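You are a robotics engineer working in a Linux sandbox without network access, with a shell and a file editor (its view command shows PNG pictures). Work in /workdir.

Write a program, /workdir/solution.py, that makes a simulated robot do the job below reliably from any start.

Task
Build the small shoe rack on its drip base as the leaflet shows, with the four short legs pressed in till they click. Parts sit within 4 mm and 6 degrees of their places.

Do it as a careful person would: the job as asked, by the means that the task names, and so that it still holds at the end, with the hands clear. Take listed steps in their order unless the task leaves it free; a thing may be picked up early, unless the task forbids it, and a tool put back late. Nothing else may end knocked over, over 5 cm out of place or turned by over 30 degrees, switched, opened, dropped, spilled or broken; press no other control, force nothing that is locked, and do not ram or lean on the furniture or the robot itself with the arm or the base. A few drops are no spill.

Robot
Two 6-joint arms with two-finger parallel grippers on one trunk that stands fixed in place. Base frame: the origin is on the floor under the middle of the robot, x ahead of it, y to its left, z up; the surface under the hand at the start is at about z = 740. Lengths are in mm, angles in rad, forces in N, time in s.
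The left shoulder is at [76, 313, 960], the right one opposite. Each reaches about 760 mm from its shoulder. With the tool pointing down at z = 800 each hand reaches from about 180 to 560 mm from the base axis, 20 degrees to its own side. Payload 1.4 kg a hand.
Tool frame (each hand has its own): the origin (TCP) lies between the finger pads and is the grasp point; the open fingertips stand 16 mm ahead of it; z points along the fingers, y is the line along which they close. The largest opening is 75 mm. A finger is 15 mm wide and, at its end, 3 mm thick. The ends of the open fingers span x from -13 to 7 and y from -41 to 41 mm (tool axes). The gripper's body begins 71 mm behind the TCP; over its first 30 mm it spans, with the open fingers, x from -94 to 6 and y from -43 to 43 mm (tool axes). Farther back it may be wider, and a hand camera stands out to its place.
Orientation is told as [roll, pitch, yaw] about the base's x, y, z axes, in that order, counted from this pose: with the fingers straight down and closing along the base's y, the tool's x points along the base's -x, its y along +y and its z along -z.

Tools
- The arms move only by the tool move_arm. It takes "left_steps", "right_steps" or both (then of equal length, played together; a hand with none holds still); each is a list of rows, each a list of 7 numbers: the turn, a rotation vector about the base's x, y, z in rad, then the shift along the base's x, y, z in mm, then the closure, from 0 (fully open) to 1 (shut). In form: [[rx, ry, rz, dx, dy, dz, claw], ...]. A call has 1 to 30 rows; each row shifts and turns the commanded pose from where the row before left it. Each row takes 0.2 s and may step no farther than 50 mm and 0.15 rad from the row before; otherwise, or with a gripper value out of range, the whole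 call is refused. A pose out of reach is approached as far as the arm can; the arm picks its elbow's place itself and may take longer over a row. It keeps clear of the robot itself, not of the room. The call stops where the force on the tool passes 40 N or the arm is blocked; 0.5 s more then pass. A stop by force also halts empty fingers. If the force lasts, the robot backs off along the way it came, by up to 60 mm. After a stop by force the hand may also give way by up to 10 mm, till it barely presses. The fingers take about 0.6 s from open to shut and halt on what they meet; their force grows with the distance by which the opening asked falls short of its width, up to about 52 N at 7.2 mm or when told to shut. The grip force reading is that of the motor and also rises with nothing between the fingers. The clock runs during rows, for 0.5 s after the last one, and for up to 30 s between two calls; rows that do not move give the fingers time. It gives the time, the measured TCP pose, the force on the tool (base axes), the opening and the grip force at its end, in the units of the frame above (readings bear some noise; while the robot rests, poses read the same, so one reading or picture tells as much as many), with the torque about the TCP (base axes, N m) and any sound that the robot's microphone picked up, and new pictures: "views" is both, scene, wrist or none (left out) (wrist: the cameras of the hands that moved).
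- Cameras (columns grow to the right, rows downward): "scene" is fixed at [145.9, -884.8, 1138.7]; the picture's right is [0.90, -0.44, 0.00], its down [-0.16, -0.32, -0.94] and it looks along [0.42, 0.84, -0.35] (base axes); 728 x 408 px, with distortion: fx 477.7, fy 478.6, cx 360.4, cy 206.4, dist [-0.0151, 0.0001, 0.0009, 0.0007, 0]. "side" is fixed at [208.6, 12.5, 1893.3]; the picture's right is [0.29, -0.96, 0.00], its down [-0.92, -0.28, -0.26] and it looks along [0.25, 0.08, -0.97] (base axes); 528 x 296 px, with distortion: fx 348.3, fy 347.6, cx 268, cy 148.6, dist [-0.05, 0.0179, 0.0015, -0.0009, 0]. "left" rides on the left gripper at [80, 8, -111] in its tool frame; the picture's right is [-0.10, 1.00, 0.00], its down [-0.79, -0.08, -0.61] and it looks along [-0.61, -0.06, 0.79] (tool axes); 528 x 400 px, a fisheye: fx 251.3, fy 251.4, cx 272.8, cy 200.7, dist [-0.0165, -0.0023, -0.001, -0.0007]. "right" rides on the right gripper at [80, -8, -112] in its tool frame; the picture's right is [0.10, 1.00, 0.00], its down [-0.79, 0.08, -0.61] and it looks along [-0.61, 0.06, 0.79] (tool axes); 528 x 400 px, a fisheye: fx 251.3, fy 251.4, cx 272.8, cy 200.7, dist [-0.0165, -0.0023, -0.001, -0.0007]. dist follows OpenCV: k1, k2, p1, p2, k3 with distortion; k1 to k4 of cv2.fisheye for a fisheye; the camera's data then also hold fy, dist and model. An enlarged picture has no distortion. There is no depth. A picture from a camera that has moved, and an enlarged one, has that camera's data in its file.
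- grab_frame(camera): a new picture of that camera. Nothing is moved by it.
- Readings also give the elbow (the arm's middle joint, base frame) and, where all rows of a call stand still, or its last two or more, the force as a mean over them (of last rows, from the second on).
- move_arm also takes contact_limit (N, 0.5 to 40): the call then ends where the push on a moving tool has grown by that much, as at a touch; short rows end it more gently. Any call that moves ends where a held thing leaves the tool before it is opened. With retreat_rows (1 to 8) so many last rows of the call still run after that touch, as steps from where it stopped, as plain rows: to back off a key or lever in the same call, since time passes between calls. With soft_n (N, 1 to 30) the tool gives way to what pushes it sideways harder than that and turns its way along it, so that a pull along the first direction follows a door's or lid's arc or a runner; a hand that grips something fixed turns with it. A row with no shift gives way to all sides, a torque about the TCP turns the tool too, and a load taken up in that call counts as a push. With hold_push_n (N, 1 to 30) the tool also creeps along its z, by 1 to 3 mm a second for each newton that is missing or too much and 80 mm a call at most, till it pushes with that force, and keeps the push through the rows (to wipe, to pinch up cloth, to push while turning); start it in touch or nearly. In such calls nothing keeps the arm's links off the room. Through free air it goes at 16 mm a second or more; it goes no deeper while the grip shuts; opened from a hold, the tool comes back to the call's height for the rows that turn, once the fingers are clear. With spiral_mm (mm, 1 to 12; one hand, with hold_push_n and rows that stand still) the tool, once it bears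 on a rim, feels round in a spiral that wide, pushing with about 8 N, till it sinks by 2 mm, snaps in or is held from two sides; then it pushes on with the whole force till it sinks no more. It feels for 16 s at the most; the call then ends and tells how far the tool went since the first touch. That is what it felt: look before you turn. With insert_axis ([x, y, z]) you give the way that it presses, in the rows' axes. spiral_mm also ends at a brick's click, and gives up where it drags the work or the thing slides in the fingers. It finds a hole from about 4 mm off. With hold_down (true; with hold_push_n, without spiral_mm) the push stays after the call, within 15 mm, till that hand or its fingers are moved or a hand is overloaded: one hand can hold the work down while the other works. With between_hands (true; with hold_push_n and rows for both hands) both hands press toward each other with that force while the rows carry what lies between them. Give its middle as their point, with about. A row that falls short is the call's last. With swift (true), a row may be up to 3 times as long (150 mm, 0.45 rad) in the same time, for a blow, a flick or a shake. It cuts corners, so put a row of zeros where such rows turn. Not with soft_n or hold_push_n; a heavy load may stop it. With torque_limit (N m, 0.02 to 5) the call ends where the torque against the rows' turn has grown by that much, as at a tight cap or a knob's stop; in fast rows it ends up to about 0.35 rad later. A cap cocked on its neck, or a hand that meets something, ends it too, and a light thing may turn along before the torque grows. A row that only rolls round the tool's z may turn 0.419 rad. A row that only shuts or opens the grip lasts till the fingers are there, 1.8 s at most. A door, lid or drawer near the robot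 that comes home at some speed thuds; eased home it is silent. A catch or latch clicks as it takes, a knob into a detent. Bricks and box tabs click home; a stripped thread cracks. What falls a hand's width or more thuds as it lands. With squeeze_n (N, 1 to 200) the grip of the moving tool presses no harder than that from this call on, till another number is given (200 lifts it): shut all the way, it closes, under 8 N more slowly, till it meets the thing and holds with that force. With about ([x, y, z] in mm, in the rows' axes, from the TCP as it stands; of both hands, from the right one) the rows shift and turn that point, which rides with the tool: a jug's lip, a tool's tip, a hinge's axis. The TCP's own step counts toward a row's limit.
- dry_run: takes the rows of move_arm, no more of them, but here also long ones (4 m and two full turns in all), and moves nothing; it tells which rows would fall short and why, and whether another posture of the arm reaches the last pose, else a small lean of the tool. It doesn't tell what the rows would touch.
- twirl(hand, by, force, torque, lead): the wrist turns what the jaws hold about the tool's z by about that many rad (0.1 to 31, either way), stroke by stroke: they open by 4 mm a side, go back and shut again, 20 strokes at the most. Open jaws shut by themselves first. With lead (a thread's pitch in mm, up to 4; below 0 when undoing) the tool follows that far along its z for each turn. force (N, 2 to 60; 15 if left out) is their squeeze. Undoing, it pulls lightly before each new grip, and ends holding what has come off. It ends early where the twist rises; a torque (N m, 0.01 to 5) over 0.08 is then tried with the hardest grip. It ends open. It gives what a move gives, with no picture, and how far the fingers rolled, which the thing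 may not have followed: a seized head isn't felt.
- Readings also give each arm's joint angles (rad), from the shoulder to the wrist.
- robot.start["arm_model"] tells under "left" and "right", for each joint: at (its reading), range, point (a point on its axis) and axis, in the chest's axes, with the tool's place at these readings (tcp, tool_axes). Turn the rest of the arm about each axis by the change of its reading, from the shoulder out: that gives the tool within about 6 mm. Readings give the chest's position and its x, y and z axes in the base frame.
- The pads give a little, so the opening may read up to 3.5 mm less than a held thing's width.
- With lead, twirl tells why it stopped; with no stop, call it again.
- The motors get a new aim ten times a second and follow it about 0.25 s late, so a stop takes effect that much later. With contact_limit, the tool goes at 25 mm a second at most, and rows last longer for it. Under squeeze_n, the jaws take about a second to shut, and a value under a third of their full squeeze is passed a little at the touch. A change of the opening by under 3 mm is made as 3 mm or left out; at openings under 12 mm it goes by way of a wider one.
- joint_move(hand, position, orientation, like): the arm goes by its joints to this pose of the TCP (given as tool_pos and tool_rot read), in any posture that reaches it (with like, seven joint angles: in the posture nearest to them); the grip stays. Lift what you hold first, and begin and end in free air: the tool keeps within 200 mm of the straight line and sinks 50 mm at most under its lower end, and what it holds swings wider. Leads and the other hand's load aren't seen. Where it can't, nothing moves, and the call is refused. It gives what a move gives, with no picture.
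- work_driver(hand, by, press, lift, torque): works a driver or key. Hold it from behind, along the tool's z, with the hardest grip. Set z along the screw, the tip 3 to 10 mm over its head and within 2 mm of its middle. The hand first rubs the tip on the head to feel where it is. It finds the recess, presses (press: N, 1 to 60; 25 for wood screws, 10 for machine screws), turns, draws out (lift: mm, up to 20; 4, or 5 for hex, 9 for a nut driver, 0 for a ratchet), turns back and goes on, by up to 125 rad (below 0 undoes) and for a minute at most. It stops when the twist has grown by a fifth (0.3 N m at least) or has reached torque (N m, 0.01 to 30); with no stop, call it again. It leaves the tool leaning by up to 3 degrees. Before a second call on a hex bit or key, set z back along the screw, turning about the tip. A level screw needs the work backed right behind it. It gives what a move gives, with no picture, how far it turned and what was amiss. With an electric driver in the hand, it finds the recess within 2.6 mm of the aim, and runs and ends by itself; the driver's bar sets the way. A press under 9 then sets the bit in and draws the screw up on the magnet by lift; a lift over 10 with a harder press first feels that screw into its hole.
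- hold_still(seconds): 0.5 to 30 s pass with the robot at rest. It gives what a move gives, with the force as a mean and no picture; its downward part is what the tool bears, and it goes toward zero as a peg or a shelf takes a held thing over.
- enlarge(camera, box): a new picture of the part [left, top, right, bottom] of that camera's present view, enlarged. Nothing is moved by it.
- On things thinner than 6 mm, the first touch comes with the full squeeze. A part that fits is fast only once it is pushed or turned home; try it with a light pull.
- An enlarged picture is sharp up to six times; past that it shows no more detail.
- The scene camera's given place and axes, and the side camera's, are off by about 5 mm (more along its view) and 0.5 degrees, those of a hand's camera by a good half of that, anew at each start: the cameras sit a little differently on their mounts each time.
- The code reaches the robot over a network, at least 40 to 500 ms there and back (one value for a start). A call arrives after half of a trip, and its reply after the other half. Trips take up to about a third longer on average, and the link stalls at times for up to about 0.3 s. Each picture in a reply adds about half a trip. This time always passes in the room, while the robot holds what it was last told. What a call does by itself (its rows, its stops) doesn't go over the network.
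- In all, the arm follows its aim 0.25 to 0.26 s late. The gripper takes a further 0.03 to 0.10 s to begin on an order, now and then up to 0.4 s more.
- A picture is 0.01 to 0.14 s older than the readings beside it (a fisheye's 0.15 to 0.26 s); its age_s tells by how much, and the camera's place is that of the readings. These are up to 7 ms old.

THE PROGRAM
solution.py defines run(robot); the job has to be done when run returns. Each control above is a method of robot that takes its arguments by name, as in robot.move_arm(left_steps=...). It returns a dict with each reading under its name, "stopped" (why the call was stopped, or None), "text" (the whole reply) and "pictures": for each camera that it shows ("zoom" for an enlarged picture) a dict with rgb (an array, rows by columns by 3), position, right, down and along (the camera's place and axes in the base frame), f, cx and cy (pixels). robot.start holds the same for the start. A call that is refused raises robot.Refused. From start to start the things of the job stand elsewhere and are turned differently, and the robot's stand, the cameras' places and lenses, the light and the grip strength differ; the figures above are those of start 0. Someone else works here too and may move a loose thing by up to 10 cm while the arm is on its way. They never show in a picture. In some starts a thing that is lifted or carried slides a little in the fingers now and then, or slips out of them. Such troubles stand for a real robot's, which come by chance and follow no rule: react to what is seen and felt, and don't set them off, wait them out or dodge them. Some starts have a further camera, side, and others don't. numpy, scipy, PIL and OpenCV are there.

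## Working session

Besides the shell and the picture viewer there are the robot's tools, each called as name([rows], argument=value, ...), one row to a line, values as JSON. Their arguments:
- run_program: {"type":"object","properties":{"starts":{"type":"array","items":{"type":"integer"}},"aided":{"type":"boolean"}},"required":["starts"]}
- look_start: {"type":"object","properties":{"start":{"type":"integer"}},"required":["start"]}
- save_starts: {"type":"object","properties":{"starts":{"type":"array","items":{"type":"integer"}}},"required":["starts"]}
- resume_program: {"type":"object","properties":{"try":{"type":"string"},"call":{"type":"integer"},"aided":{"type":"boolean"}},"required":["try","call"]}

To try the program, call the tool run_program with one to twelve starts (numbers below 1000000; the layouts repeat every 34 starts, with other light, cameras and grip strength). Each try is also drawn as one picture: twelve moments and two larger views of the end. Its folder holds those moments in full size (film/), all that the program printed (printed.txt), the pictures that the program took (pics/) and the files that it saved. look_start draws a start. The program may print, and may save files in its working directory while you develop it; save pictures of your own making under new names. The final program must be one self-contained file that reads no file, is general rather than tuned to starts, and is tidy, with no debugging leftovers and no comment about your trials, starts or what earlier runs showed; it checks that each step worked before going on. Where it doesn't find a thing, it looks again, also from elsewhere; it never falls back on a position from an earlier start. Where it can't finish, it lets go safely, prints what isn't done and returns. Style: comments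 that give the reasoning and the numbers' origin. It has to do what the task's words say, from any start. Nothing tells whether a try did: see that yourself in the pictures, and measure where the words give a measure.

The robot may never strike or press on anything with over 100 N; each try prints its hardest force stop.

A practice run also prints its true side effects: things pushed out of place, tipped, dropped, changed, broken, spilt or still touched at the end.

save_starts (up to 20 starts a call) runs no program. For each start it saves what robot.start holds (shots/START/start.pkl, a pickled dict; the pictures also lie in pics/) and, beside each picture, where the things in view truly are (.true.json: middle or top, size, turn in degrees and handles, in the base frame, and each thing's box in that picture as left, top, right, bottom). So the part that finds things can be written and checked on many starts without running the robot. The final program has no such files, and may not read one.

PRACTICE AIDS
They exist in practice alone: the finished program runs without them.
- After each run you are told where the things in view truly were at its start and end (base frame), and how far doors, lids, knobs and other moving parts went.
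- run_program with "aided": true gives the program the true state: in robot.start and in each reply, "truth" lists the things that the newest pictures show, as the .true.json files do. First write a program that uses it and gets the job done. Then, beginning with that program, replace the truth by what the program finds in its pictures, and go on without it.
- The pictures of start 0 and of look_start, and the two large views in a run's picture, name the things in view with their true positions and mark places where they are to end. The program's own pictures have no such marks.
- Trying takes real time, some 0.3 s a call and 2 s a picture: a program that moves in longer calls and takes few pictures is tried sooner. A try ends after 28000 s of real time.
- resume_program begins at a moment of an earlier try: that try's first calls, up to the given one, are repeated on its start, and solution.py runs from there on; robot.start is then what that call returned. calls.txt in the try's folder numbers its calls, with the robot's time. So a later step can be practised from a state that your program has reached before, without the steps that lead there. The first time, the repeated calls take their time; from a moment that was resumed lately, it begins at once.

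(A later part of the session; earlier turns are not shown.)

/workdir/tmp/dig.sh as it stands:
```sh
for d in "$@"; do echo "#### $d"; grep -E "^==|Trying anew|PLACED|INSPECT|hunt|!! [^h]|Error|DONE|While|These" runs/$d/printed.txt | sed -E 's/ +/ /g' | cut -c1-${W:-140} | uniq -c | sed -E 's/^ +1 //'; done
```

```bash
cd /workdir; bash tmp/dig.sh 040_start48 041_start45; grep -B9 -E "\* in" runs/041_start45/printed.txt | grep -E "line|shake|\* in" | cut -c1-130
```

```text
#### 040_start48
== poke cost 14.0 left [ 11. 9. -14.] z[-0.86 -0.51 0.01] -> [515. 193.] 180
Trying anew: the post isn't where it was.
== poke cost 14.7 left [ 8. 13. -16.] z[-0.65 -0.74 0.16] -> [543. 187.] -120
 hunt post at [552.3 179.8 738.9] z[-0.5 -0.2 0.8] y[0.7 -0.6 0.3] hit 8/14 agreed 0 lead 3 cpu 15
 hunt post at [648.0 184.5 745.1] z[-1.0 -0.1 0.0] y[0.1 -0.9 0.4] hit 110/159 agreed 1 lead 50 cpu 19
 hunt post at [648.3 184.4 744.6] z[-1.0 -0.1 0.0] y[0.1 -0.9 0.4] hit 222/308 agreed 2 lead 105 cpu 22
== post cost 29.4 left [-15. 0. 23.] z[0.98 0. 0.17] HANDOVER [420. 0. 900.] z[ 0.61 -0.61 -0.5 ] [ 0. 0. 94.] z[ 0.87 0. -0.5 ]
== post cost 0.8 right [ 0. 0. 94.] z[ 0.87 0. -0.5 ] 
 * PLACED post 0.78 [-0.1 0.4 0.5]
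 job.work();msg='DONE'
#### 041_start45
== rod cost 0.7 right [-0. -1. 3.] z[ 0. 0.34 -0.94] 
Trying anew: the rod doesn't go in.
== rod cost 0.3 right [-0. -1. 3.] z[ 0. 0.34 -0.94] 
Trying anew: the rod doesn't go in.
== rod cost 1.1 right [-0. -1. 3.] z[ 0. 0.34 -0.94] 
Trying anew: the rod doesn't go in.
== rod cost 1.3 right [-0. -1. 3.] z[ 0. 0.34 -0.94] 
Trying anew: the rod doesn't go in.
== rod cost 1.2 right [-0. -1. 3.] z[ 0. 0.34 -0.94] 
Trying anew: the rod doesn't go in.
== rod cost 1.3 right [-0. -1. 3.] z[ 0. 0.34 -0.94] 
Trying anew: the rod doesn't go in.
== rod cost 2.1 right [-0. -1. 3.] z[ 0. 0.34 -0.94] 
Trying anew: the rod doesn't go in.
== rod cost 2.6 right [-0. -1. 3.] z[ 0. 0.34 -0.94] 
Trying anew: the rod doesn't go in.
== rod cost 4.1 right [-0. -1. 3.] z[ 0. 0.34 -0.94] 
Trying anew: the rod doesn't go in.
== rod cost 3.3 right [-0. -1. 3.] z[ 0. 0.34 -0.94] 
Trying anew: the rod doesn't go in.
== rod cost 3.8 right [-0. -1. 3.] z[ 0. 0.34 -0.94] 
Trying anew: the rod doesn't go in.
== rod cost 4.0 right [-0. -1. 3.] z[ 0. 0.34 -0.94] 
Trying anew: the rod doesn't go in.
== rod cost 4.8 right [-0. -1. 3.] z[ 0. 0.34 -0.94] 
Trying anew: the rod doesn't go in.
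== rod cost 5.2 right [-0. -1. 3.] z[ 0. 0.34 -0.94] 
Trying anew: the rod doesn't go in.
== rod cost 5.0 right [-0. -1. 3.] z[ 0. 0.34 -0.94] HANDOVER [500. 0. 980.] z[ 0.61 0.61 -0.5 ] [ -0. -46. 3.] z[ 0. 0.5 -0.87]
== rod cost 1.4 left [ -0. -46. 3.] z[ 0. 0.5 -0.87] 
Trying anew: the rod doesn't go in.
== rod cost 2.8 left [ -0. -46. 3.] z[ 0. 0.5 -0.87] 
Trying anew: the rod doesn't go in.
== rod cost 2.9 left [ -0. -46. 3.] z[ 0. 0.5 -0.87] 
Trying anew: the rod doesn't go in.
== rod cost 4.1 left [ -0. -46. 3.] z[ 0. 0.5 -0.87] 
Trying anew: the rod doesn't go in.
== rod cost 4.6 left [ -0. -46. 3.] z[ 0. 0.5 -0.87] 
Trying anew: the rod doesn't go in.
 job.work();msg='DONE'
      3 While leaving: no free way for the left arm.
    [209] shake r [535.6 -75.6 847.8] err [0.1 0.4 -0.5 -0.0 0.2 -0.1] F [ 0.  1. -0.] ()
    [210] line r [535.6 -75.6 830.3] err [2.6 2.3 6.6 0.6 -1.0 0.0] F [ 0. -0.  1.] 
    [211] line r [535.6 -75.6 830.3] err [2.5 2.7 5.6 0.7 -1.1 0.0] F [-1. -1.  2.] 
    [212] line r [535.1 -68.1 830.3] err [3.1 1.2 4.8 1.0 -0.9 -0.3] F [-2. -2.  1.] 
    [213] line r [535.1 -68.8 823.7] err [3.4 2.8 5.5 0.2 -0.9 -0.2] F [-1. -0.  4.] 
    [214] shake r [535.3 -70.8 826.3] err [0.8 4.1 -0.5 1.1 -0.3 -0.2] F [0. 0. 3.] ((0, 0, -3),)
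    * in [2.1 6.4 0.9] [-1.4  6.2 13.8]
    [227] shake r [537.0 -75.8 846.1] err [0.2 -0.2 -0.6 -0.1 0.1 0.0] F [-0. -0. -0.] ()
    [228] line r [537.0 -75.8 828.6] err [5.0 2.4 8.5 0.9 -1.1 -0.2] F [-1. -1.  0.] 
    [229] line r [537.0 -75.8 828.6] err [4.8 2.4 7.6 1.0 -1.2 -0.2] F [-0. -1.  3.] 
    [230] line r [536.4 -68.3 828.6] err [4.5 1.2 7.1 1.1 -1.1 -0.2] F [-1. -1.  2.] 
    [231] line r [536.5 -68.8 822.0] err [4.7 3.0 8.3 0.2 -1.3 0.1] F [-1.  1.  3.] 
    [232] shake r [536.6 -70.8 827.3] err [5.1 3.6 2.8 0.3 -1.6 -0.0] F [-0.  1.  3.] ((0, 0, -3),)
    * in [ 5.4  3.6 13.9] [ 7.2  3.6 10.7]
    [248] shake r [535.3 -75.3 846.5] err [-0.7 0.2 -2.5 -0.2 0.4 -0.1] F [0. 0. 0.] ()
    [249] line r [535.3 -75.3 829.0] err [2.0 1.9 7.4 0.6 -0.8 0.3] F [-1. -0.  2.] 
    [250] line r [535.3 -75.3 829.0] err [2.5 1.7 5.4 1.1 -1.1 0.0] F [-0. -0.  2.] 
    [251] line r [534.8 -67.8 829.0] err [3.7 0.2 5.1 1.4 -1.0 -0.1] F [-1. -2.  1.] 
    [252] line r [534.8 -68.4 822.5] err [3.8 1.6 5.5 0.8 -1.2 -0.4] F [-0.  1.  3.] 
    [253] shake r [535.0 -70.3 825.0] err [0.9 1.4 -0.0 1.7 -0.5 -0.5] F [ 0. -0.  1.] ((0, 0, -3),)
    * in [-0.8  2.6  2.5] [ 5.4  2.4 11.2]
    [271] shake r [535.4 -76.3 846.7] err [0.1 -0.1 0.5 0.1 -0.1 0.1] F [ 1.  0. -0.] ()
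    [272] line r [535.4 -76.3 829.2] err [3.3 2.2 8.3 1.2 -1.2 -0.1] F [-2. -1.  1.] 
    [273] line r [535.4 -76.3 829.2] err [3.1 2.6 7.5 1.2 -1.3 -0.2] F [-0. -1.  2.] 
    [274] line r [534.9 -68.8 829.2] err [4.1 0.9 7.5 1.2 -1.2 -0.2] F [-1. -1.  2.] 
    [275] line r [534.9 -69.4 822.6] err [3.3 2.0 6.2 1.1 -1.1 -0.2] F [1. 1. 2.] 
    [276] shake r [535.1 -71.4 825.9] err [1.1 3.1 0.8 1.7 -0.8 -0.2] F [ 0. -0.  2.] ((0, 0, -3),)
    * in [1.5 2.9 3.8] [ 1.7  2.7 14.3]
    [293] shake r [534.5 -71.5 846.1] err [0.2 -1.1 0.0 -0.1 0.2 -0.1] F [-0.  0. -1.] ()
    [294] line r [534.5 -71.5 828.6] err [1.9 1.9 6.0 0.7 -0.9 0.1] F [0. 0. 1.] 
    [295] line r [534.5 -71.5 828.6] err [1.7 2.1 4.9 0.9 -1.0 -0.0] F [-1. -1.  1.] 
    [296] line r [534.0 -64.0 828.6] err [3.7 0.3 4.5 1.0 -1.1 -0.4] F [-2. -2.  0.] 
    [297] line r [534.0 -64.6 822.2] err [3.3 0.8 6.7 -0.3 -1.2 -0.2] F [-1.  0.  3.] 
    [298] shake r [534.2 -66.6 826.0] err [2.0 -0.0 1.2 0.2 -1.3 -0.4] F [-1.  0.  2.] ((0, 0, -3),)
    * in [0.8 1.5 9.3] [ 2.4  1.5 10.9]
    [311] shake r [534.5 -72.9 846.0] err [0.7 -0.7 0.6 -0.1 0.0 -0.1] F [ 1. -0. -0.] ()
    [312] line r [534.5 -72.9 828.5] err [1.6 2.3 6.8 1.0 -0.9 0.2] F [-1.  1.  1.] 
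    [313] line r [534.5 -72.9 828.5] err [3.1 3.3 5.5 1.4 -1.0 0.0] F [-1. -0.  1.] 
    [314] line r [534.0 -65.4 828.5] err [3.3 1.1 5.1 1.5 -1.2 -0.5] F [-2. -1.  1.] 
    [315] line r [534.0 -65.9 822.1] err [2.8 2.0 5.1 1.0 -1.2 -0.7] F [-2.  0.  2.] 
    [316] shake r [534.2 -67.9 824.2] err [2.1 2.0 -0.0 1.7 -1.0 -0.4] F [0. 1. 2.] ((0, 0, -3),)
    * in [0.7 3.  1.5] [ 4.2  2.8 11.7]
    [332] shake r [537.4 -75.0 847.0] err [0.2 0.1 -1.9 0.1 0.1 -0.1] F [ 0. -0. -0.] ()
    [333] line r [537.4 -75.0 829.5] err [3.4 3.9 6.5 0.9 -1.0 0.2] F [ 1. -0.  2.] 
    [334] line r [537.4 -75.0 829.5] err [3.1 2.9 3.8 0.9 -1.0 0.2] F [-1.  1.  1.] 
    [335] line r [536.8 -67.5 829.5] err [2.1 -0.4 4.5 0.7 -0.4 -0.1] F [-2. -2.  0.] 
    [336] line r [536.9 -68.1 823.0] err [1.2 0.6 4.8 0.3 -0.3 -0.3] F [2. 2. 2.] 
    [337] shake r [537.0 -70.1 824.8] err [0.6 2.0 0.2 0.7 -0.2 -0.4] F [0. 0. 3.] ((0, 0, -3),)
    * in [0.6 3.7 0.2] [ 0.5  3.4 13.4]
    [351] shake r [537.3 -75.2 847.3] err [-0.3 0.9 0.6 -0.1 -0.2 0.2] F [-1.  0. -1.] ()
    [352] line r [537.3 -75.2 829.8] err [2.6 1.7 8.6 0.6 -1.0 -0.1] F [-1. -1.  1.] 
    [353] line r [537.3 -75.2 829.8] err [2.5 1.8 5.1 1.0 -0.5 0.0] F [-2. -1.  2.] 
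    [354] line r [536.7 -67.7 829.8] err [4.2 1.3 5.0 1.2 -0.6 0.0] F [-3. -2.  2.] 
    [355] line r [536.8 -68.3 823.3] err [3.3 2.3 7.3 0.3 -1.1 -0.2] F [1. 2. 3.] 
    [356] shake r [536.9 -70.3 827.6] err [1.1 3.5 -1.7 1.1 0.2 -0.4] F [-1.  0.  2.] ((0, 0, -3),)
    * in [-0.3  4.4  3.1] [ 1.7  4.2 12.5]
    [377] shake r [534.9 -74.0 846.0] err [0.0 0.7 0.5 0.1 0.0 -0.1] F [ 0.  0. -1.] ()
    [378] line r [534.9 -74.0 828.5] err [1.9 2.4 7.0 0.8 -1.1 0.3] F [-2. -0.  2.] 
    [379] line r [534.9 -74.0 828.5] err [2.0 1.6 5.9 1.0 -1.1 0.1] F [-0.  1.  2.] 
    [380] line r [534.3 -66.6 828.5] err [3.0 -0.4 5.8 1.1 -1.0 -0.5] F [-2. -2.  2.] 
    [381] line r [534.4 -67.1 822.0] err [1.6 -0.3 4.7 0.9 -0.8 -0.4] F [-0.  0.  2.] 
    [382] shake r [534.5 -69.1 823.8] err [-0.7 0.3 0.0 1.8 -0.2 -0.2] F [0. 0. 2.] ((0, 0, -3),)
    * in [-4.1  1.1  2.6] [ 3.6  0.9 10.6]
    [395] line r [535.2 -75.2 846.0] err [0.1 0.2 -0.3 -0.1 -0.0 0.1] F [-1. -1. -1.] 
    [396] line r [535.2 -75.2 828.5] err [2.2 1.3 7.2 1.0 -1.3 -0.0] F [-1. -2.  1.] 
    [397] line r [535.2 -75.2 828.5] err [1.6 1.5 6.1 1.1 -1.1 -0.2] F [-0.  0.  2.] 
    [398] line r [534.6 -67.8 828.5] err [2.9 0.2 6.8 0.8 -1.2 -0.5] F [-1. -1.  1.] 
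    [399] line r [534.6 -68.3 822.0] err [2.2 0.4 5.4 0.9 -0.8 -0.3] F [0. 0. 2.] 
    [400] shake r [534.8 -70.3 824.5] err [0.1 0.4 0.1 1.6 -0.3 -0.3] F [0. 1. 1.] ((0, 0, -3),)
    * in [-0.9  0.4  1.9] [ 1.6  0.2 12.2]
    [415] shake r [533.4 -73.1 845.8] err [0.4 -0.5 0.1 -0.1 -0.1 0.1] F [-0.  0.  0.] ()
    [416] line r [533.4 -73.1 828.3] err [1.9 1.3 6.6 0.8 -0.8 -0.1] F [-0. -1.  1.] 
    [417] line r [533.4 -73.1 828.3] err [1.5 1.0 4.8 1.2 -1.0 -0.1] F [0. 1. 2.] 
    [418] line r [532.8 -65.6 828.3] err [1.6 1.3 5.4 1.0 -1.5 -0.3] F [-1. -1.  2.] 
    [419] line r [532.8 -66.2 821.9] err [1.3 1.0 4.0 0.9 -0.9 -0.1] F [0. 1. 1.] 
    [420] shake r [533.0 -68.2 822.9] err [-0.5 1.0 0.2 1.6 -1.1 0.2] F [-0. -0.  2.] ((0, 0, -3),)
    * in [-0.8  0.5  1.3] [-0.4  0.4 11. ]
    [433] shake r [533.6 -73.0 845.6] err [-1.5 1.2 -0.6 -0.2 0.1 0.2] F [ 0. -0. -2.] ()
    [434] line r [533.6 -73.0 828.1] err [2.3 1.4 6.8 1.1 -1.1 0.1] F [-2. -1.  0.] 
    [435] line r [533.6 -73.0 828.1] err [2.3 2.1 5.7 1.3 -1.1 0.1] F [-0.  0.  2.] 
    [436] line r [533.0 -65.5 828.1] err [2.6 -0.7 6.3 1.0 -1.4 -0.6] F [-1. -2.  1.] 
    [437] line r [533.0 -66.1 821.7] err [1.9 0.4 5.3 0.9 -1.0 -0.3] F [1. 0. 2.] 
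    [438] shake r [533.2 -68.1 824.0] err [-0.2 0.6 0.5 1.6 -1.0 -0.1] F [0. 0. 1.] ((0, 0, -3),)
    * in [-0.7  1.7  2.5] [ 0.4  1.5 11.8]
    [453] line r [536.3 -73.5 830.0] err [2.9 2.0 5.9 0.6 -0.9 0.1] F [0. 0. 2.] 
    [454] line r [536.3 -73.5 830.0] err [1.7 1.0 2.6 0.6 -0.7 -0.5] F [-1. -0.  2.] 
    [455] line r [535.8 -66.1 830.0] err [2.0 -0.4 2.7 0.6 -0.5 -0.4] F [-3. -1. -0.] 
    [456] line r [535.8 -66.7 823.6] err [1.4 1.1 1.8 0.4 -0.4 -0.7] F [2. 1. 2.] 
    [457] line r [536.0 -68.7 817.6] err [1.4 2.7 6.9 0.5 -0.5 -0.7] F [1. 2. 8.] 
    [458] shake r [536.0 -68.7 821.5] err [1.4 1.4 2.9 0.4 -0.5 -0.7] F [-4. -1.  4.] ((0, 0, -3),)
    * in [0.7 3.5 0.4] [ 1.9  3.3 12.8]
    [471] shake r [537.2 -74.1 846.3] err [-1.5 0.5 0.3 -0.3 0.2 0.1] F [-4. -3. -1.] ()
    [472] line r [537.2 -74.1 828.8] err [3.0 1.9 7.7 1.0 -0.7 -0.2] F [-2. -0.  2.] 
    [473] line r [537.2 -74.1 828.8] err [4.1 3.2 4.6 1.3 -1.0 0.0] F [-0. -1.  3.] 
    [474] line r [536.6 -66.6 828.8] err [4.6 -0.0 5.4 1.0 -0.7 -0.0] F [-3. -2.  0.] 
    [475] line r [536.7 -67.2 822.4] err [4.9 2.1 9.0 -0.5 -1.8 -0.1] F [2. 2. 2.] 
    [476] shake r [536.8 -69.2 828.4] err [1.6 2.4 -0.4 0.4 -0.5 -0.4] F [1. 1. 2.] ((0, 0, -3),)
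    * in [1.  2.8 6. ] [ 3.1  2.8 12.8]
    [491] shake r [536.9 -75.9 846.5] err [-0.0 -0.2 -1.4 0.1 0.0 -0.1] F [-1.  0.  0.] ()
    [492] line r [536.9 -75.9 829.0] err [5.5 2.4 9.3 0.9 -1.3 -0.1] F [-0. -0.  2.] 
    [493] line r [536.9 -75.9 829.0] err [4.7 2.4 8.3 1.1 -1.6 -0.1] F [ 0. -1.  3.] 
    [494] line r [536.3 -68.4 829.0] err [4.8 1.5 7.0 1.6 -1.3 -0.5] F [-2. -1.  2.] 
    [495] line r [536.4 -69.0 822.4] err [4.1 2.0 6.6 0.9 -1.0 0.0] F [-1.  1.  3.] 
    [496] shake r [536.5 -71.0 826.0] err [3.6 3.0 2.5 1.3 -1.1 -0.2] F [-0.  1.  2.] ((0, 0, -3),)
    * in [3.7 3.4 7.1] [ 3.5  3.3 15.4]
    [514] shake r [536.6 -73.9 846.6] err [0.6 0.2 -1.0 0.2 0.2 0.0] F [-0.  0. -0.] ()
    [515] line r [536.6 -73.9 829.1] err [3.0 2.0 7.9 0.7 -1.1 0.1] F [-0.  1.  2.] 
    [516] line r [536.6 -73.9 829.1] err [3.0 2.3 6.9 0.7 -1.3 0.0] F [-1. -1.  2.] 
    [517] line r [536.0 -66.4 829.1] err [4.2 1.3 6.0 1.1 -1.2 -0.4] F [-2. -2.  1.] 
    [518] line r [536.0 -67.0 822.6] err [4.1 2.8 7.3 0.3 -1.3 -0.2] F [-2. -1.  3.] 
    [519] shake r [536.2 -69.0 826.9] err [3.0 2.7 1.6 0.8 -1.2 -0.6] F [-1.  0.  3.] ((0, 0, -3),)
    * in [1.9 5.2 9. ] [ 5.2  5.2 12. ]
    [535] shake r [537.2 -75.4 848.4] err [-0.3 -1.5 -1.3 -0.1 0.0 -0.2] F [ 0.  0. -0.] ()
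    [536] line r [537.2 -75.4 830.9] err [2.3 1.6 7.0 0.5 -0.6 0.1] F [ 1. -1.  1.] 
    [537] line r [537.2 -75.4 830.9] err [3.7 3.3 4.5 0.9 -1.1 0.3] F [-1. -1.  3.] 
    [538] line r [536.6 -67.9 830.9] err [3.5 2.2 4.4 1.1 -0.7 -0.1] F [-2. -1.  0.] 
    [539] line r [536.7 -68.6 824.3] err [3.0 2.8 5.7 0.4 -1.1 -0.1] F [0. 0. 1.] 
    [540] shake r [536.8 -70.6 827.0] err [0.6 4.0 -1.8 1.2 -0.1 -0.4] F [0. 0. 3.] ((0, 0, -3),)
    * in [ 0.3  5.1 -0.3] [ 1.6  4.8 11.8]
    [554] shake r [537.1 -75.1 847.4] err [0.8 1.6 1.1 0.3 -0.3 0.2] F [ 0.  1. -1.] ()
    [555] line r [537.1 -75.1 829.9] err [3.3 2.3 8.5 0.5 -1.0 0.1] F [-1.  1.  2.] 
    [556] line r [537.1 -75.1 829.9] err [4.3 2.4 2.8 1.2 -1.2 0.0] F [-0. -1.  2.] 
    [557] line r [536.6 -67.6 829.9] err [3.7 1.9 3.6 0.9 -0.6 -0.3] F [-2. -1.  1.] 
    [558] line r [536.6 -68.2 823.4] err [1.4 1.7 4.5 0.6 -0.4 -0.4] F [1. 2. 1.] 
    [559] shake r [536.8 -70.2 824.9] err [0.4 3.9 0.4 0.8 -0.1 -0.2] F [0. 0. 4.] ((0, 0, -3),)
    * in [0.3 4.8 0.3] [ 0.2  4.6 12.8]
    [576] shake r [536.5 -74.9 845.7] err [-0.0 -0.2 -1.7 -0.2 0.2 -0.1] F [-1. -1. -0.] ()
    [577] line r [536.5 -74.9 828.2] err [2.4 2.2 7.9 0.8 -0.8 0.2] F [-1.  0.  1.] 
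    [578] line r [536.5 -74.9 828.2] err [3.5 3.5 5.6 1.5 -1.3 0.1] F [-1.  0.  2.] 
    [579] line r [535.9 -67.4 828.2] err [3.9 1.0 4.8 1.7 -1.4 -0.4] F [-2. -2.  1.] 
    [580] line r [536.0 -68.0 821.7] err [4.6 1.9 7.5 0.2 -1.9 -0.6] F [-0.  1.  4.] 
    [581] shake r [536.1 -70.0 826.3] err [4.0 1.9 2.2 0.5 -2.1 -0.6] F [-1.  1.  2.] ((0, 0, -3),)
    * in [ 2.7  2.  10. ] [ 6.9  2.  12.4]
    [594] shake r [536.2 -74.1 846.3] err [-0.1 -0.4 -0.5 -0.1 0.1 -0.1] F [-1.  0. -1.] ()
    [595] line r [536.2 -74.1 828.8] err [3.6 3.2 8.4 0.7 -1.1 0.0] F [-1.  0.  1.] 
    [596] line r [536.2 -74.1 828.8] err [3.0 3.2 5.8 1.4 -1.4 0.0] F [0. 0. 2.] 
    [597] line r [535.6 -66.6 828.8] err [3.3 2.6 5.1 1.7 -1.5 -0.4] F [-2. -2.  1.] 
    [598] line r [535.6 -67.2 822.4] err [3.4 4.6 6.5 0.6 -1.8 -0.4] F [-2.  1.  4.] 
    [599] shake r [535.8 -69.2 825.9] err [2.6 4.3 1.9 1.0 -1.8 -0.5] F [-0.  1.  3.] ((0, 0, -3),)
    * in [1.4 4.5 7.6] [ 6.1  4.5 11.8]
    [620] shake r [534.3 -75.1 846.3] err [0.3 0.0 1.0 0.0 0.1 -0.0] F [-0. -1.  1.] ()
    [621] line r [534.3 -75.1 828.8] err [2.0 2.1 7.7 0.8 -1.0 0.0] F [-1. -1.  1.] 
    [622] line r [534.3 -75.1 828.8] err [2.3 0.6 6.3 1.0 -1.3 0.1] F [0. 0. 2.] 
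    [623] line r [533.7 -67.6 828.8] err [2.2 -0.4 4.9 1.5 -1.1 -0.4] F [-2. -1.  0.] 
    [624] line r [533.7 -68.2 822.2] err [1.8 0.5 5.2 1.0 -1.1 -0.1] F [-0. -0.  2.] 
    [625] shake r [533.9 -70.2 824.5] err [0.2 1.4 0.8 1.5 -0.7 0.2] F [ 1. -0.  2.] ((0, 0, -3),)
    * in [1.1 2.2 3.1] [-0.1  2.1 12.2]
    [638] shake r [534.3 -75.4 846.3] err [0.5 1.1 3.4 0.2 -0.5 0.1] F [-0.  1. -0.] ()
    [639] line r [534.3 -75.4 828.8] err [1.9 1.2 7.3 1.0 -1.0 0.1] F [-1. -0.  1.] 
    [640] line r [534.3 -75.4 828.8] err [2.2 1.6 6.2 1.0 -1.0 0.1] F [-1. -1.  2.] 
    [641] line r [533.8 -68.0 828.8] err [2.9 -0.5 6.7 0.9 -1.3 -0.4] F [ 0. -1.  2.] 
    [642] line r [533.8 -68.5 822.3] err [1.9 -0.1 5.8 0.7 -1.2 -0.6] F [0. 1. 1.] 
    [643] shake r [534.0 -70.5 825.1] err [-0.5 2.2 0.6 1.4 -0.4 0.2] F [ 1. -1.  2.] ((0, 0, -3),)
    * in [-1.   1.7  3.5] [-0.2  1.6 12.2]
    [659] shake r [532.9 -73.8 845.9] err [0.2 -0.2 0.2 0.4 0.1 0.0] F [-0. -0. -2.] ()
    [660] line r [532.9 -73.8 828.4] err [2.3 1.0 7.1 0.7 -1.0 -0.2] F [-1. -0.  1.] 
    [661] line r [532.9 -73.8 828.4] err [1.4 2.1 5.5 1.0 -1.3 -0.1] F [ 0. -0.  2.] 
    [662] line r [532.3 -66.3 828.4] err [1.8 0.1 4.6 1.3 -1.1 -0.3] F [-0. -1.  1.] 
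    [663] line r [532.3 -66.9 821.9] err [1.5 0.8 4.3 0.8 -1.0 -0.0] F [-1.  0.  1.] 
    [664] shake r [532.5 -68.9 823.3] err [-0.5 2.1 1.2 1.1 -0.8 0.5] F [-1. -1.  0.] ((0, 0, -3),)
    * in [-1.4  0.9  3.7] [-1.4  0.8 10.8]
    [677] shake r [533.8 -72.9 845.4] err [-0.8 -0.7 -1.6 -0.3 0.3 0.0] F [ 0. -0. -2.] ()
    [678] line r [533.8 -72.9 827.9] err [2.1 2.2 7.3 0.9 -0.7 -0.1] F [-1. -2.  2.] 
    [679] line r [533.8 -72.9 827.9] err [1.9 1.1 5.8 1.2 -1.3 -0.1] F [ 0. -0.  2.] 
    [680] line r [533.2 -65.4 827.9] err [2.2 0.1 5.1 1.4 -1.4 -0.3] F [-1. -1.  1.] 
    [681] line r [533.3 -66.0 821.5] err [1.5 0.9 4.9 1.2 -1.2 -0.1] F [-0. -0.  1.] 
    [682] shake r [533.4 -68.0 823.5] err [-0.4 1.4 0.4 1.7 -1.0 -0.1] F [-0. -0.  1.] ((0, 0, -3),)
    * in [-0.9  2.9  1.5] [ 0.1  2.7 12.1]
    [702] shake r [536.6 -73.5 847.0] err [-0.1 0.2 2.1 -0.0 -0.2 -0.4] F [-1.  0. -2.] ()
    [703] line r [536.6 -73.5 829.5] err [3.6 1.8 6.4 0.9 -0.7 -0.0] F [ 0. -0.  2.] 
    [704] line r [536.6 -73.5 829.5] err [2.7 2.8 3.6 1.1 -0.6 -0.2] F [-1. -2.  2.] 
    [705] line r [536.1 -66.1 829.5] err [3.1 1.8 3.8 1.0 -0.5 -0.5] F [-2. -3.  1.] 
    [706] line r [536.1 -66.7 823.0] err [2.2 1.3 4.3 0.4 -0.6 -0.7] F [2. 1. 0.] 
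    [707] shake r [536.3 -68.7 824.4] err [1.3 3.1 0.7 0.7 -0.7 -0.4] F [-2. -1.  2.] ((0, 0, -3),)
    * in [ 1.2  4.7 -0.4] [ 1.4  4.4 13.6]
    [719] line r [537.2 -74.5 829.0] err [4.8 3.0 5.8 0.7 -1.1 0.1] F [1. 0. 2.] 
    [720] line r [537.2 -74.5 829.0] err [3.5 1.9 2.0 0.7 -1.0 -0.5] F [1. 1. 3.] 
    [721] line r [536.7 -67.0 829.0] err [3.6 -2.5 2.6 0.6 -0.7 -0.2] F [-3. -2.  1.] 
    [722] line r [536.7 -67.6 822.5] err [0.5 0.4 3.6 -0.1 -0.5 -0.5] F [3. 2. 2.] 
    [723] line r [536.9 -69.6 816.5] err [1.1 1.6 8.1 -0.1 -0.8 -0.2] F [-1.  1.  6.] 
    [724] shake r [536.9 -69.6 821.6] err [0.8 1.6 3.7 -0.0 -0.7 -0.3] F [3. 1. 4.] ((0, 0, -3),)
    * in [1.1 1.3 1.3] [ 1.   1.  13.6]
    [742] shake r [537.0 -75.3 847.0] err [1.5 0.5 0.9 0.2 -0.1 -0.0] F [ 1.  1. -1.] ()
    [743] line r [537.0 -75.3 829.5] err [2.7 2.1 7.9 0.7 -0.9 0.1] F [-1.  0.  1.] 
    [744] line r [537.0 -75.3 829.5] err [2.6 2.5 5.9 0.7 -1.0 0.1] F [-1. -0.  2.] 
    [745] line r [536.4 -67.8 829.5] err [3.5 1.7 5.3 1.0 -0.9 -0.3] F [-0. -2.  1.] 
    [746] line r [536.5 -68.4 822.9] err [3.5 3.0 6.5 0.1 -0.8 -0.2] F [-1.  0.  4.] 
    [747] shake r [536.6 -70.4 826.5] err [1.2 4.3 -1.2 1.4 -0.1 -0.5] F [-0.  0.  1.] ((0, 0, -3),)
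    * in [ 1.3  5.9 -0.3] [ 0.7  5.5 14.3]
    [761] shake r [537.6 -75.0 846.1] err [1.0 1.2 0.9 -0.0 -0.2 0.1] F [ 0.  0. -1.] ()
    [762] line r [537.6 -75.0 828.6] err [3.5 1.4 8.6 0.9 -1.1 0.0] F [-1. -1.  2.] 
    [763] line r [537.6 -75.0 828.6] err [3.5 2.1 6.2 0.8 -0.9 0.1] F [-3. -2.  3.] 
    [764] line r [537.0 -67.5 828.6] err [4.8 2.2 6.4 1.0 -1.1 -0.2] F [-1. -2.  0.] 
    [765] line r [537.1 -68.1 822.1] err [6.2 4.2 8.7 -0.2 -1.6 -0.1] F [-1.  1.  5.] 
    [766] shake r [537.2 -70.1 827.7] err [5.9 4.2 3.0 0.1 -1.9 -0.3] F [-1.  0.  3.] ((0, 0, -3),)
    * in [ 4.8  4.4 14.1] [ 7.3  4.4 11.6]
    [795] shake l [532.3 -27.6 844.9] err [0.3 0.0 0.0 0.1 -0.1 -0.1] F [ 1. -1. -0.] ()
    [796] line l [532.3 -27.6 827.4] err [2.2 -1.8 9.9 -0.7 -1.0 0.2] F [ 0. -0.  2.] 
    [797] line l [532.3 -27.6 827.4] err [2.7 -1.2 7.5 0.0 -1.4 -0.2] F [-1.  0.  3.] 
    [798] line l [531.7 -20.1 827.4] err [4.0 -6.8 9.5 -0.7 -2.1 -0.7] F [ 1. -2.  0.] 
    [799] line l [531.7 -20.7 823.3] err [3.9 -2.8 6.2 -0.3 -1.5 -0.4] F [-2.  2.  2.] 
    [800] shake l [531.9 -22.6 826.9] err [1.8 -2.0 1.0 0.3 -1.1 -0.9] F [-1.  2.  4.] ((0, 0, -3),)
    * in [ 1.2 -0.4  7.1] [ 5.2 -0.4  9.8]
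    [813] shake l [532.7 -27.5 844.8] err [0.7 -1.0 0.8 0.0 -0.3 0.0] F [-1.  1.  0.] ()
    [814] line l [532.7 -27.5 827.3] err [1.9 -1.0 10.5 -0.7 -1.0 0.0] F [-1.  0.  2.] 
    [815] line l [532.7 -27.5 827.3] err [4.2 -1.5 9.0 -0.6 -1.3 0.3] F [-2.  2.  3.] 
    [816] line l [532.1 -20.0 827.3] err [4.7 -6.3 9.7 -0.7 -2.2 -0.5] F [ 1. -2.  1.] 
    [817] line l [532.1 -20.6 823.2] err [4.6 -2.8 7.3 -0.6 -1.6 -0.1] F [-2.  1.  2.] 
    [818] shake l [532.3 -22.6 828.1] err [4.1 -2.0 2.1 -0.6 -1.2 0.0] F [-1.  1.  3.] ((0, 0, -3),)
    * in [ 6.4 -0.8 12.9] [ 3.7 -0.8 10.7]
    [835] shake l [534.2 -27.3 844.3] err [1.2 1.2 2.0 -0.0 -0.1 0.1] F [ 3. -2.  0.] ()
    [836] line l [534.2 -27.3 826.8] err [2.2 -2.4 9.1 -0.2 -1.1 0.0] F [-0. -0.  3.] 
    [837] line l [534.2 -27.3 826.8] err [2.6 -2.1 7.5 -0.2 -1.3 0.1] F [-0. -1.  3.] 
    [838] line l [533.6 -19.8 826.8] err [3.5 -6.4 6.0 -1.1 -1.7 -0.7] F [-1. -1.  1.] 
    [839] line l [533.6 -20.4 822.7] err [4.6 -4.8 7.6 -1.8 -1.0 -0.4] F [-2.  2.  1.] 
    [840] shake l [533.8 -22.4 828.9] err [3.6 -3.8 1.1 -1.5 -0.8 -0.3] F [-0. -0.  4.] ((0, 0, -3),)
    * in [ 5.4 -3.2 12.1] [ 4.1 -3.2 12.3]
    [855] shake l [534.2 -27.7 845.0] err [0.7 0.2 -1.0 -0.2 -0.2 0.1] F [-0.  0.  0.] ()
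    [856] line l [534.2 -27.7 827.5] err [2.4 -0.9 8.7 -0.4 -0.8 0.0] F [-0.  0.  3.] 
    [857] line l [534.2 -27.7 827.5] err [2.6 -0.9 7.3 -0.1 -1.0 -0.0] F [-2.  1.  4.] 
    [858] line l [533.7 -20.2 827.5] err [3.1 -7.0 7.4 -0.5 -1.6 -0.7] F [ 2. -3.  1.] 
    [859] line l [533.7 -20.8 823.4] err [2.3 -4.3 5.6 -0.6 -0.7 -0.9] F [-3.  2.  1.] 
    [860] shake l [533.9 -22.8 826.6] err [1.9 -1.7 0.8 -0.4 -0.6 -0.9] F [ 2. -2.  3.] ((0, 0, -3),)
    * in [ 0.8 -1.3  3.2] [ 3.7 -1.4 11.8]
    [876] shake l [532.7 -27.3 843.4] err [0.1 -0.4 -0.8 -0.2 -0.0 -0.1] F [ 1. -0.  0.] ()
    [877] line l [532.7 -27.3 825.9] err [3.4 -1.0 10.2 -0.5 -1.6 0.5] F [-2.  1.  1.] 
    [878] line l [532.7 -27.3 825.9] err [3.1 -1.3 8.5 -0.3 -1.5 0.1] F [-2.  1.  3.] 
    [879] line l [532.1 -19.8 825.9] err [2.2 -7.4 10.0 -0.7 -1.9 -0.8] F [-0. -1.  0.] 
    [880] line l [532.1 -20.3 821.8] err [3.1 -3.9 7.5 -0.5 -1.3 -0.4] F [-1. -0.  1.] 
    [881] shake l [532.3 -22.3 826.8] err [0.4 -2.5 0.4 0.5 -1.2 -1.0] F [ 2. -0.  3.] ((0, 0, -3),)
    * in [-1.8 -0.7  8.1] [ 5.1 -0.8 11. ]
    [900] shake l [533.0 -27.4 843.4] err [0.5 0.1 0.2 0.0 -0.1 0.0] F [-0. -0. -0.] ()
    [901] line l [533.0 -27.4 825.9] err [3.1 -1.5 11.0 -0.9 -1.3 0.2] F [-1.  1.  2.] 
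    [902] line l [533.0 -27.4 825.9] err [2.6 -2.0 8.9 -0.2 -1.6 -0.1] F [-1.  1.  4.] 
    [903] line l [532.5 -20.0 825.9] err [2.0 -6.6 9.2 -0.3 -1.7 -0.7] F [ 0. -2.  1.] 
    [904] line l [532.5 -20.4 821.8] err [3.4 -2.4 7.1 -0.3 -1.3 -0.1] F [-2.  1.  0.] 
    [905] shake l [532.7 -22.4 826.3] err [1.9 -1.4 1.4 0.1 -1.2 -0.5] F [ 1. -1.  3.] ((0, 0, -3),)
    * in [ 2.3 -0.7  9. ] [ 4.1 -0.7 10.9]
    [921] shake l [533.3 -27.1 844.1] err [1.2 -1.1 1.6 -0.3 -0.2 0.0] F [ 0. -1. -0.] ()
    [922] line l [533.3 -27.1 826.6] err [3.3 -1.1 9.6 -0.4 -1.1 0.0] F [-1.  0.  2.] 
    [923] line l [533.3 -27.1 826.6] err [4.6 -1.1 8.6 -0.6 -1.5 0.1] F [-0.  1.  3.] 
    [924] line l [532.7 -19.7 826.6] err [4.1 -7.2 8.5 -0.7 -1.9 -0.9] F [ 2. -3.  1.] 
    [925] line l [532.7 -20.2 822.5] err [5.5 -3.6 7.2 -1.0 -1.5 -0.3] F [-2.  2.  2.] 
    [926] shake l [532.9 -22.2 827.6] err [4.4 -2.9 1.8 -1.1 -1.2 -0.5] F [-1. -0.  4.] ((0, 0, -3),)
    * in [ 5.6 -2.3 13.2] [ 4.6 -2.3 11. ]
    [938] shake l [533.9 -27.4 843.7] err [0.3 0.4 -1.3 -0.2 0.2 -0.0] F [ 1. -0. -0.] ()
    [939] line l [533.9 -27.4 826.2] err [3.6 -0.4 10.1 -0.4 -0.9 0.3] F [-0.  0.  2.] 
    [940] line l [533.9 -27.4 826.2] err [4.7 -2.1 9.1 -0.3 -1.8 -0.1] F [1. 1. 3.] 
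    [941] line l [533.3 -19.9 826.2] err [4.8 -7.6 9.4 -0.9 -2.3 -0.9] F [ 1. -2.  2.] 
    [942] line l [533.3 -20.4 822.1] err [5.7 -5.1 7.6 -1.0 -2.0 -0.5] F [-2.  2.  1.] 
    [943] shake l [533.5 -22.4 827.7] err [4.8 -3.7 1.9 -1.0 -1.8 -0.4] F [ 1. -0.  2.] ((0, 0, -3),)
    * in [ 5.7 -3.8 12.7] [ 4.5 -3.8 11.6]
    [960] shake l [534.4 -28.1 843.9] err [0.8 -0.1 -2.4 0.1 -0.1 0.2] F [ 2. -2.  0.] ()
    [961] line l [534.4 -28.1 826.4] err [1.2 -0.9 7.1 -0.3 -0.6 0.0] F [-5.  2.  2.] 
    [962] line l [534.4 -28.1 826.4] err [1.8 -0.8 6.6 -0.3 -0.7 0.1] F [-0.  0.  3.] 
    [963] line l [533.8 -20.6 826.4] err [1.7 -7.0 7.9 -0.8 -1.3 -0.4] F [ 4. -2.  2.] 
    [964] line l [533.8 -21.1 822.3] err [1.8 -2.3 6.4 -1.0 -0.4 -0.2] F [-3.  2.  0.] 
    [965] shake l [534.0 -23.1 826.5] err [0.1 0.7 -0.3 0.1 -0.2 -0.1] F [ 0. -1.  2.] ((0, 0, -3),)
    * in [0.  0.7 2.3] [ 0.3  0.5 12.4]
    [979] shake l [534.3 -27.7 844.0] err [0.5 -0.5 0.7 -0.1 -0.2 0.0] F [ 1. -1. -0.] ()
    [980] line l [534.3 -27.7 826.5] err [1.1 -0.7 7.7 -0.0 -0.4 -0.1] F [-3.  1.  2.] 
    [981] line l [534.3 -27.7 826.5] err [1.1 -1.2 4.5 -0.3 -0.5 0.1] F [0. 1. 2.] 
    [982] line l [533.7 -20.2 826.5] err [1.4 -7.4 3.7 -0.9 -1.1 -0.2] F [ 1. -1.  0.] 
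    [983] line l [533.8 -20.7 822.4] err [5.6 -7.3 8.8 -2.7 -1.3 -0.7] F [-2.  3.  1.] 
    [984] shake l [533.9 -22.7 830.4] err [3.8 -5.4 -1.4 -1.7 -0.7 -0.5] F [1. 0. 3.] ((0, 0, -3),)
    * in [ 3.  -4.7 11.8] [ 4.9 -4.7 11.7]
```

```bash
cd /workdir; ls runs | tail -8; wc -l src/*.py; cat dev/inject.py; ls runs/036_start45 runs/041_start45 | head -40; grep -n -i "face" runs/036_start45/printed.txt | cut -c1-220 | head -30
```

```text
036_start46
036_start48
036_start50
037_start46
038_start46
039_start48
040_start48
041_start45
   190 src/a_geom.py
   296 src/b_shapes.py
   545 src/c_vision.py
   287 src/d_arm.py
   302 src/e_plan.py
   531 src/f_scene.py
   654 src/g_job.py
  2805 total
import drops
def limit(job,n):
    left=len(job.empty_slots());f=Job.next_step
    def g(self):
        if len(self.empty_slots())<=left-n: raise DeadEnd('LIMIT')
        return f(self)
    Job.next_step=g
limit(job,3 if start_number()==45 else 1)
runs/036_start45:
calls.txt
ck
film
film.png
ov
pics
printed.txt
solution.py

runs/041_start45:
calls.txt
ck
film
film.png
ov
pics
printed.txt
solution.py
98:      find bar face [490. 147.] -86 hit 64/41 worst 0.00
142:      find bar face [ 355. -141.] -2 hit 46/64 worst 0.00
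160:      find bar face [313.  52.] 0 hit 69/48 worst 0.00
180:      find bar face [ 302. -156.] -7 hit 60/37 worst 0.00
```

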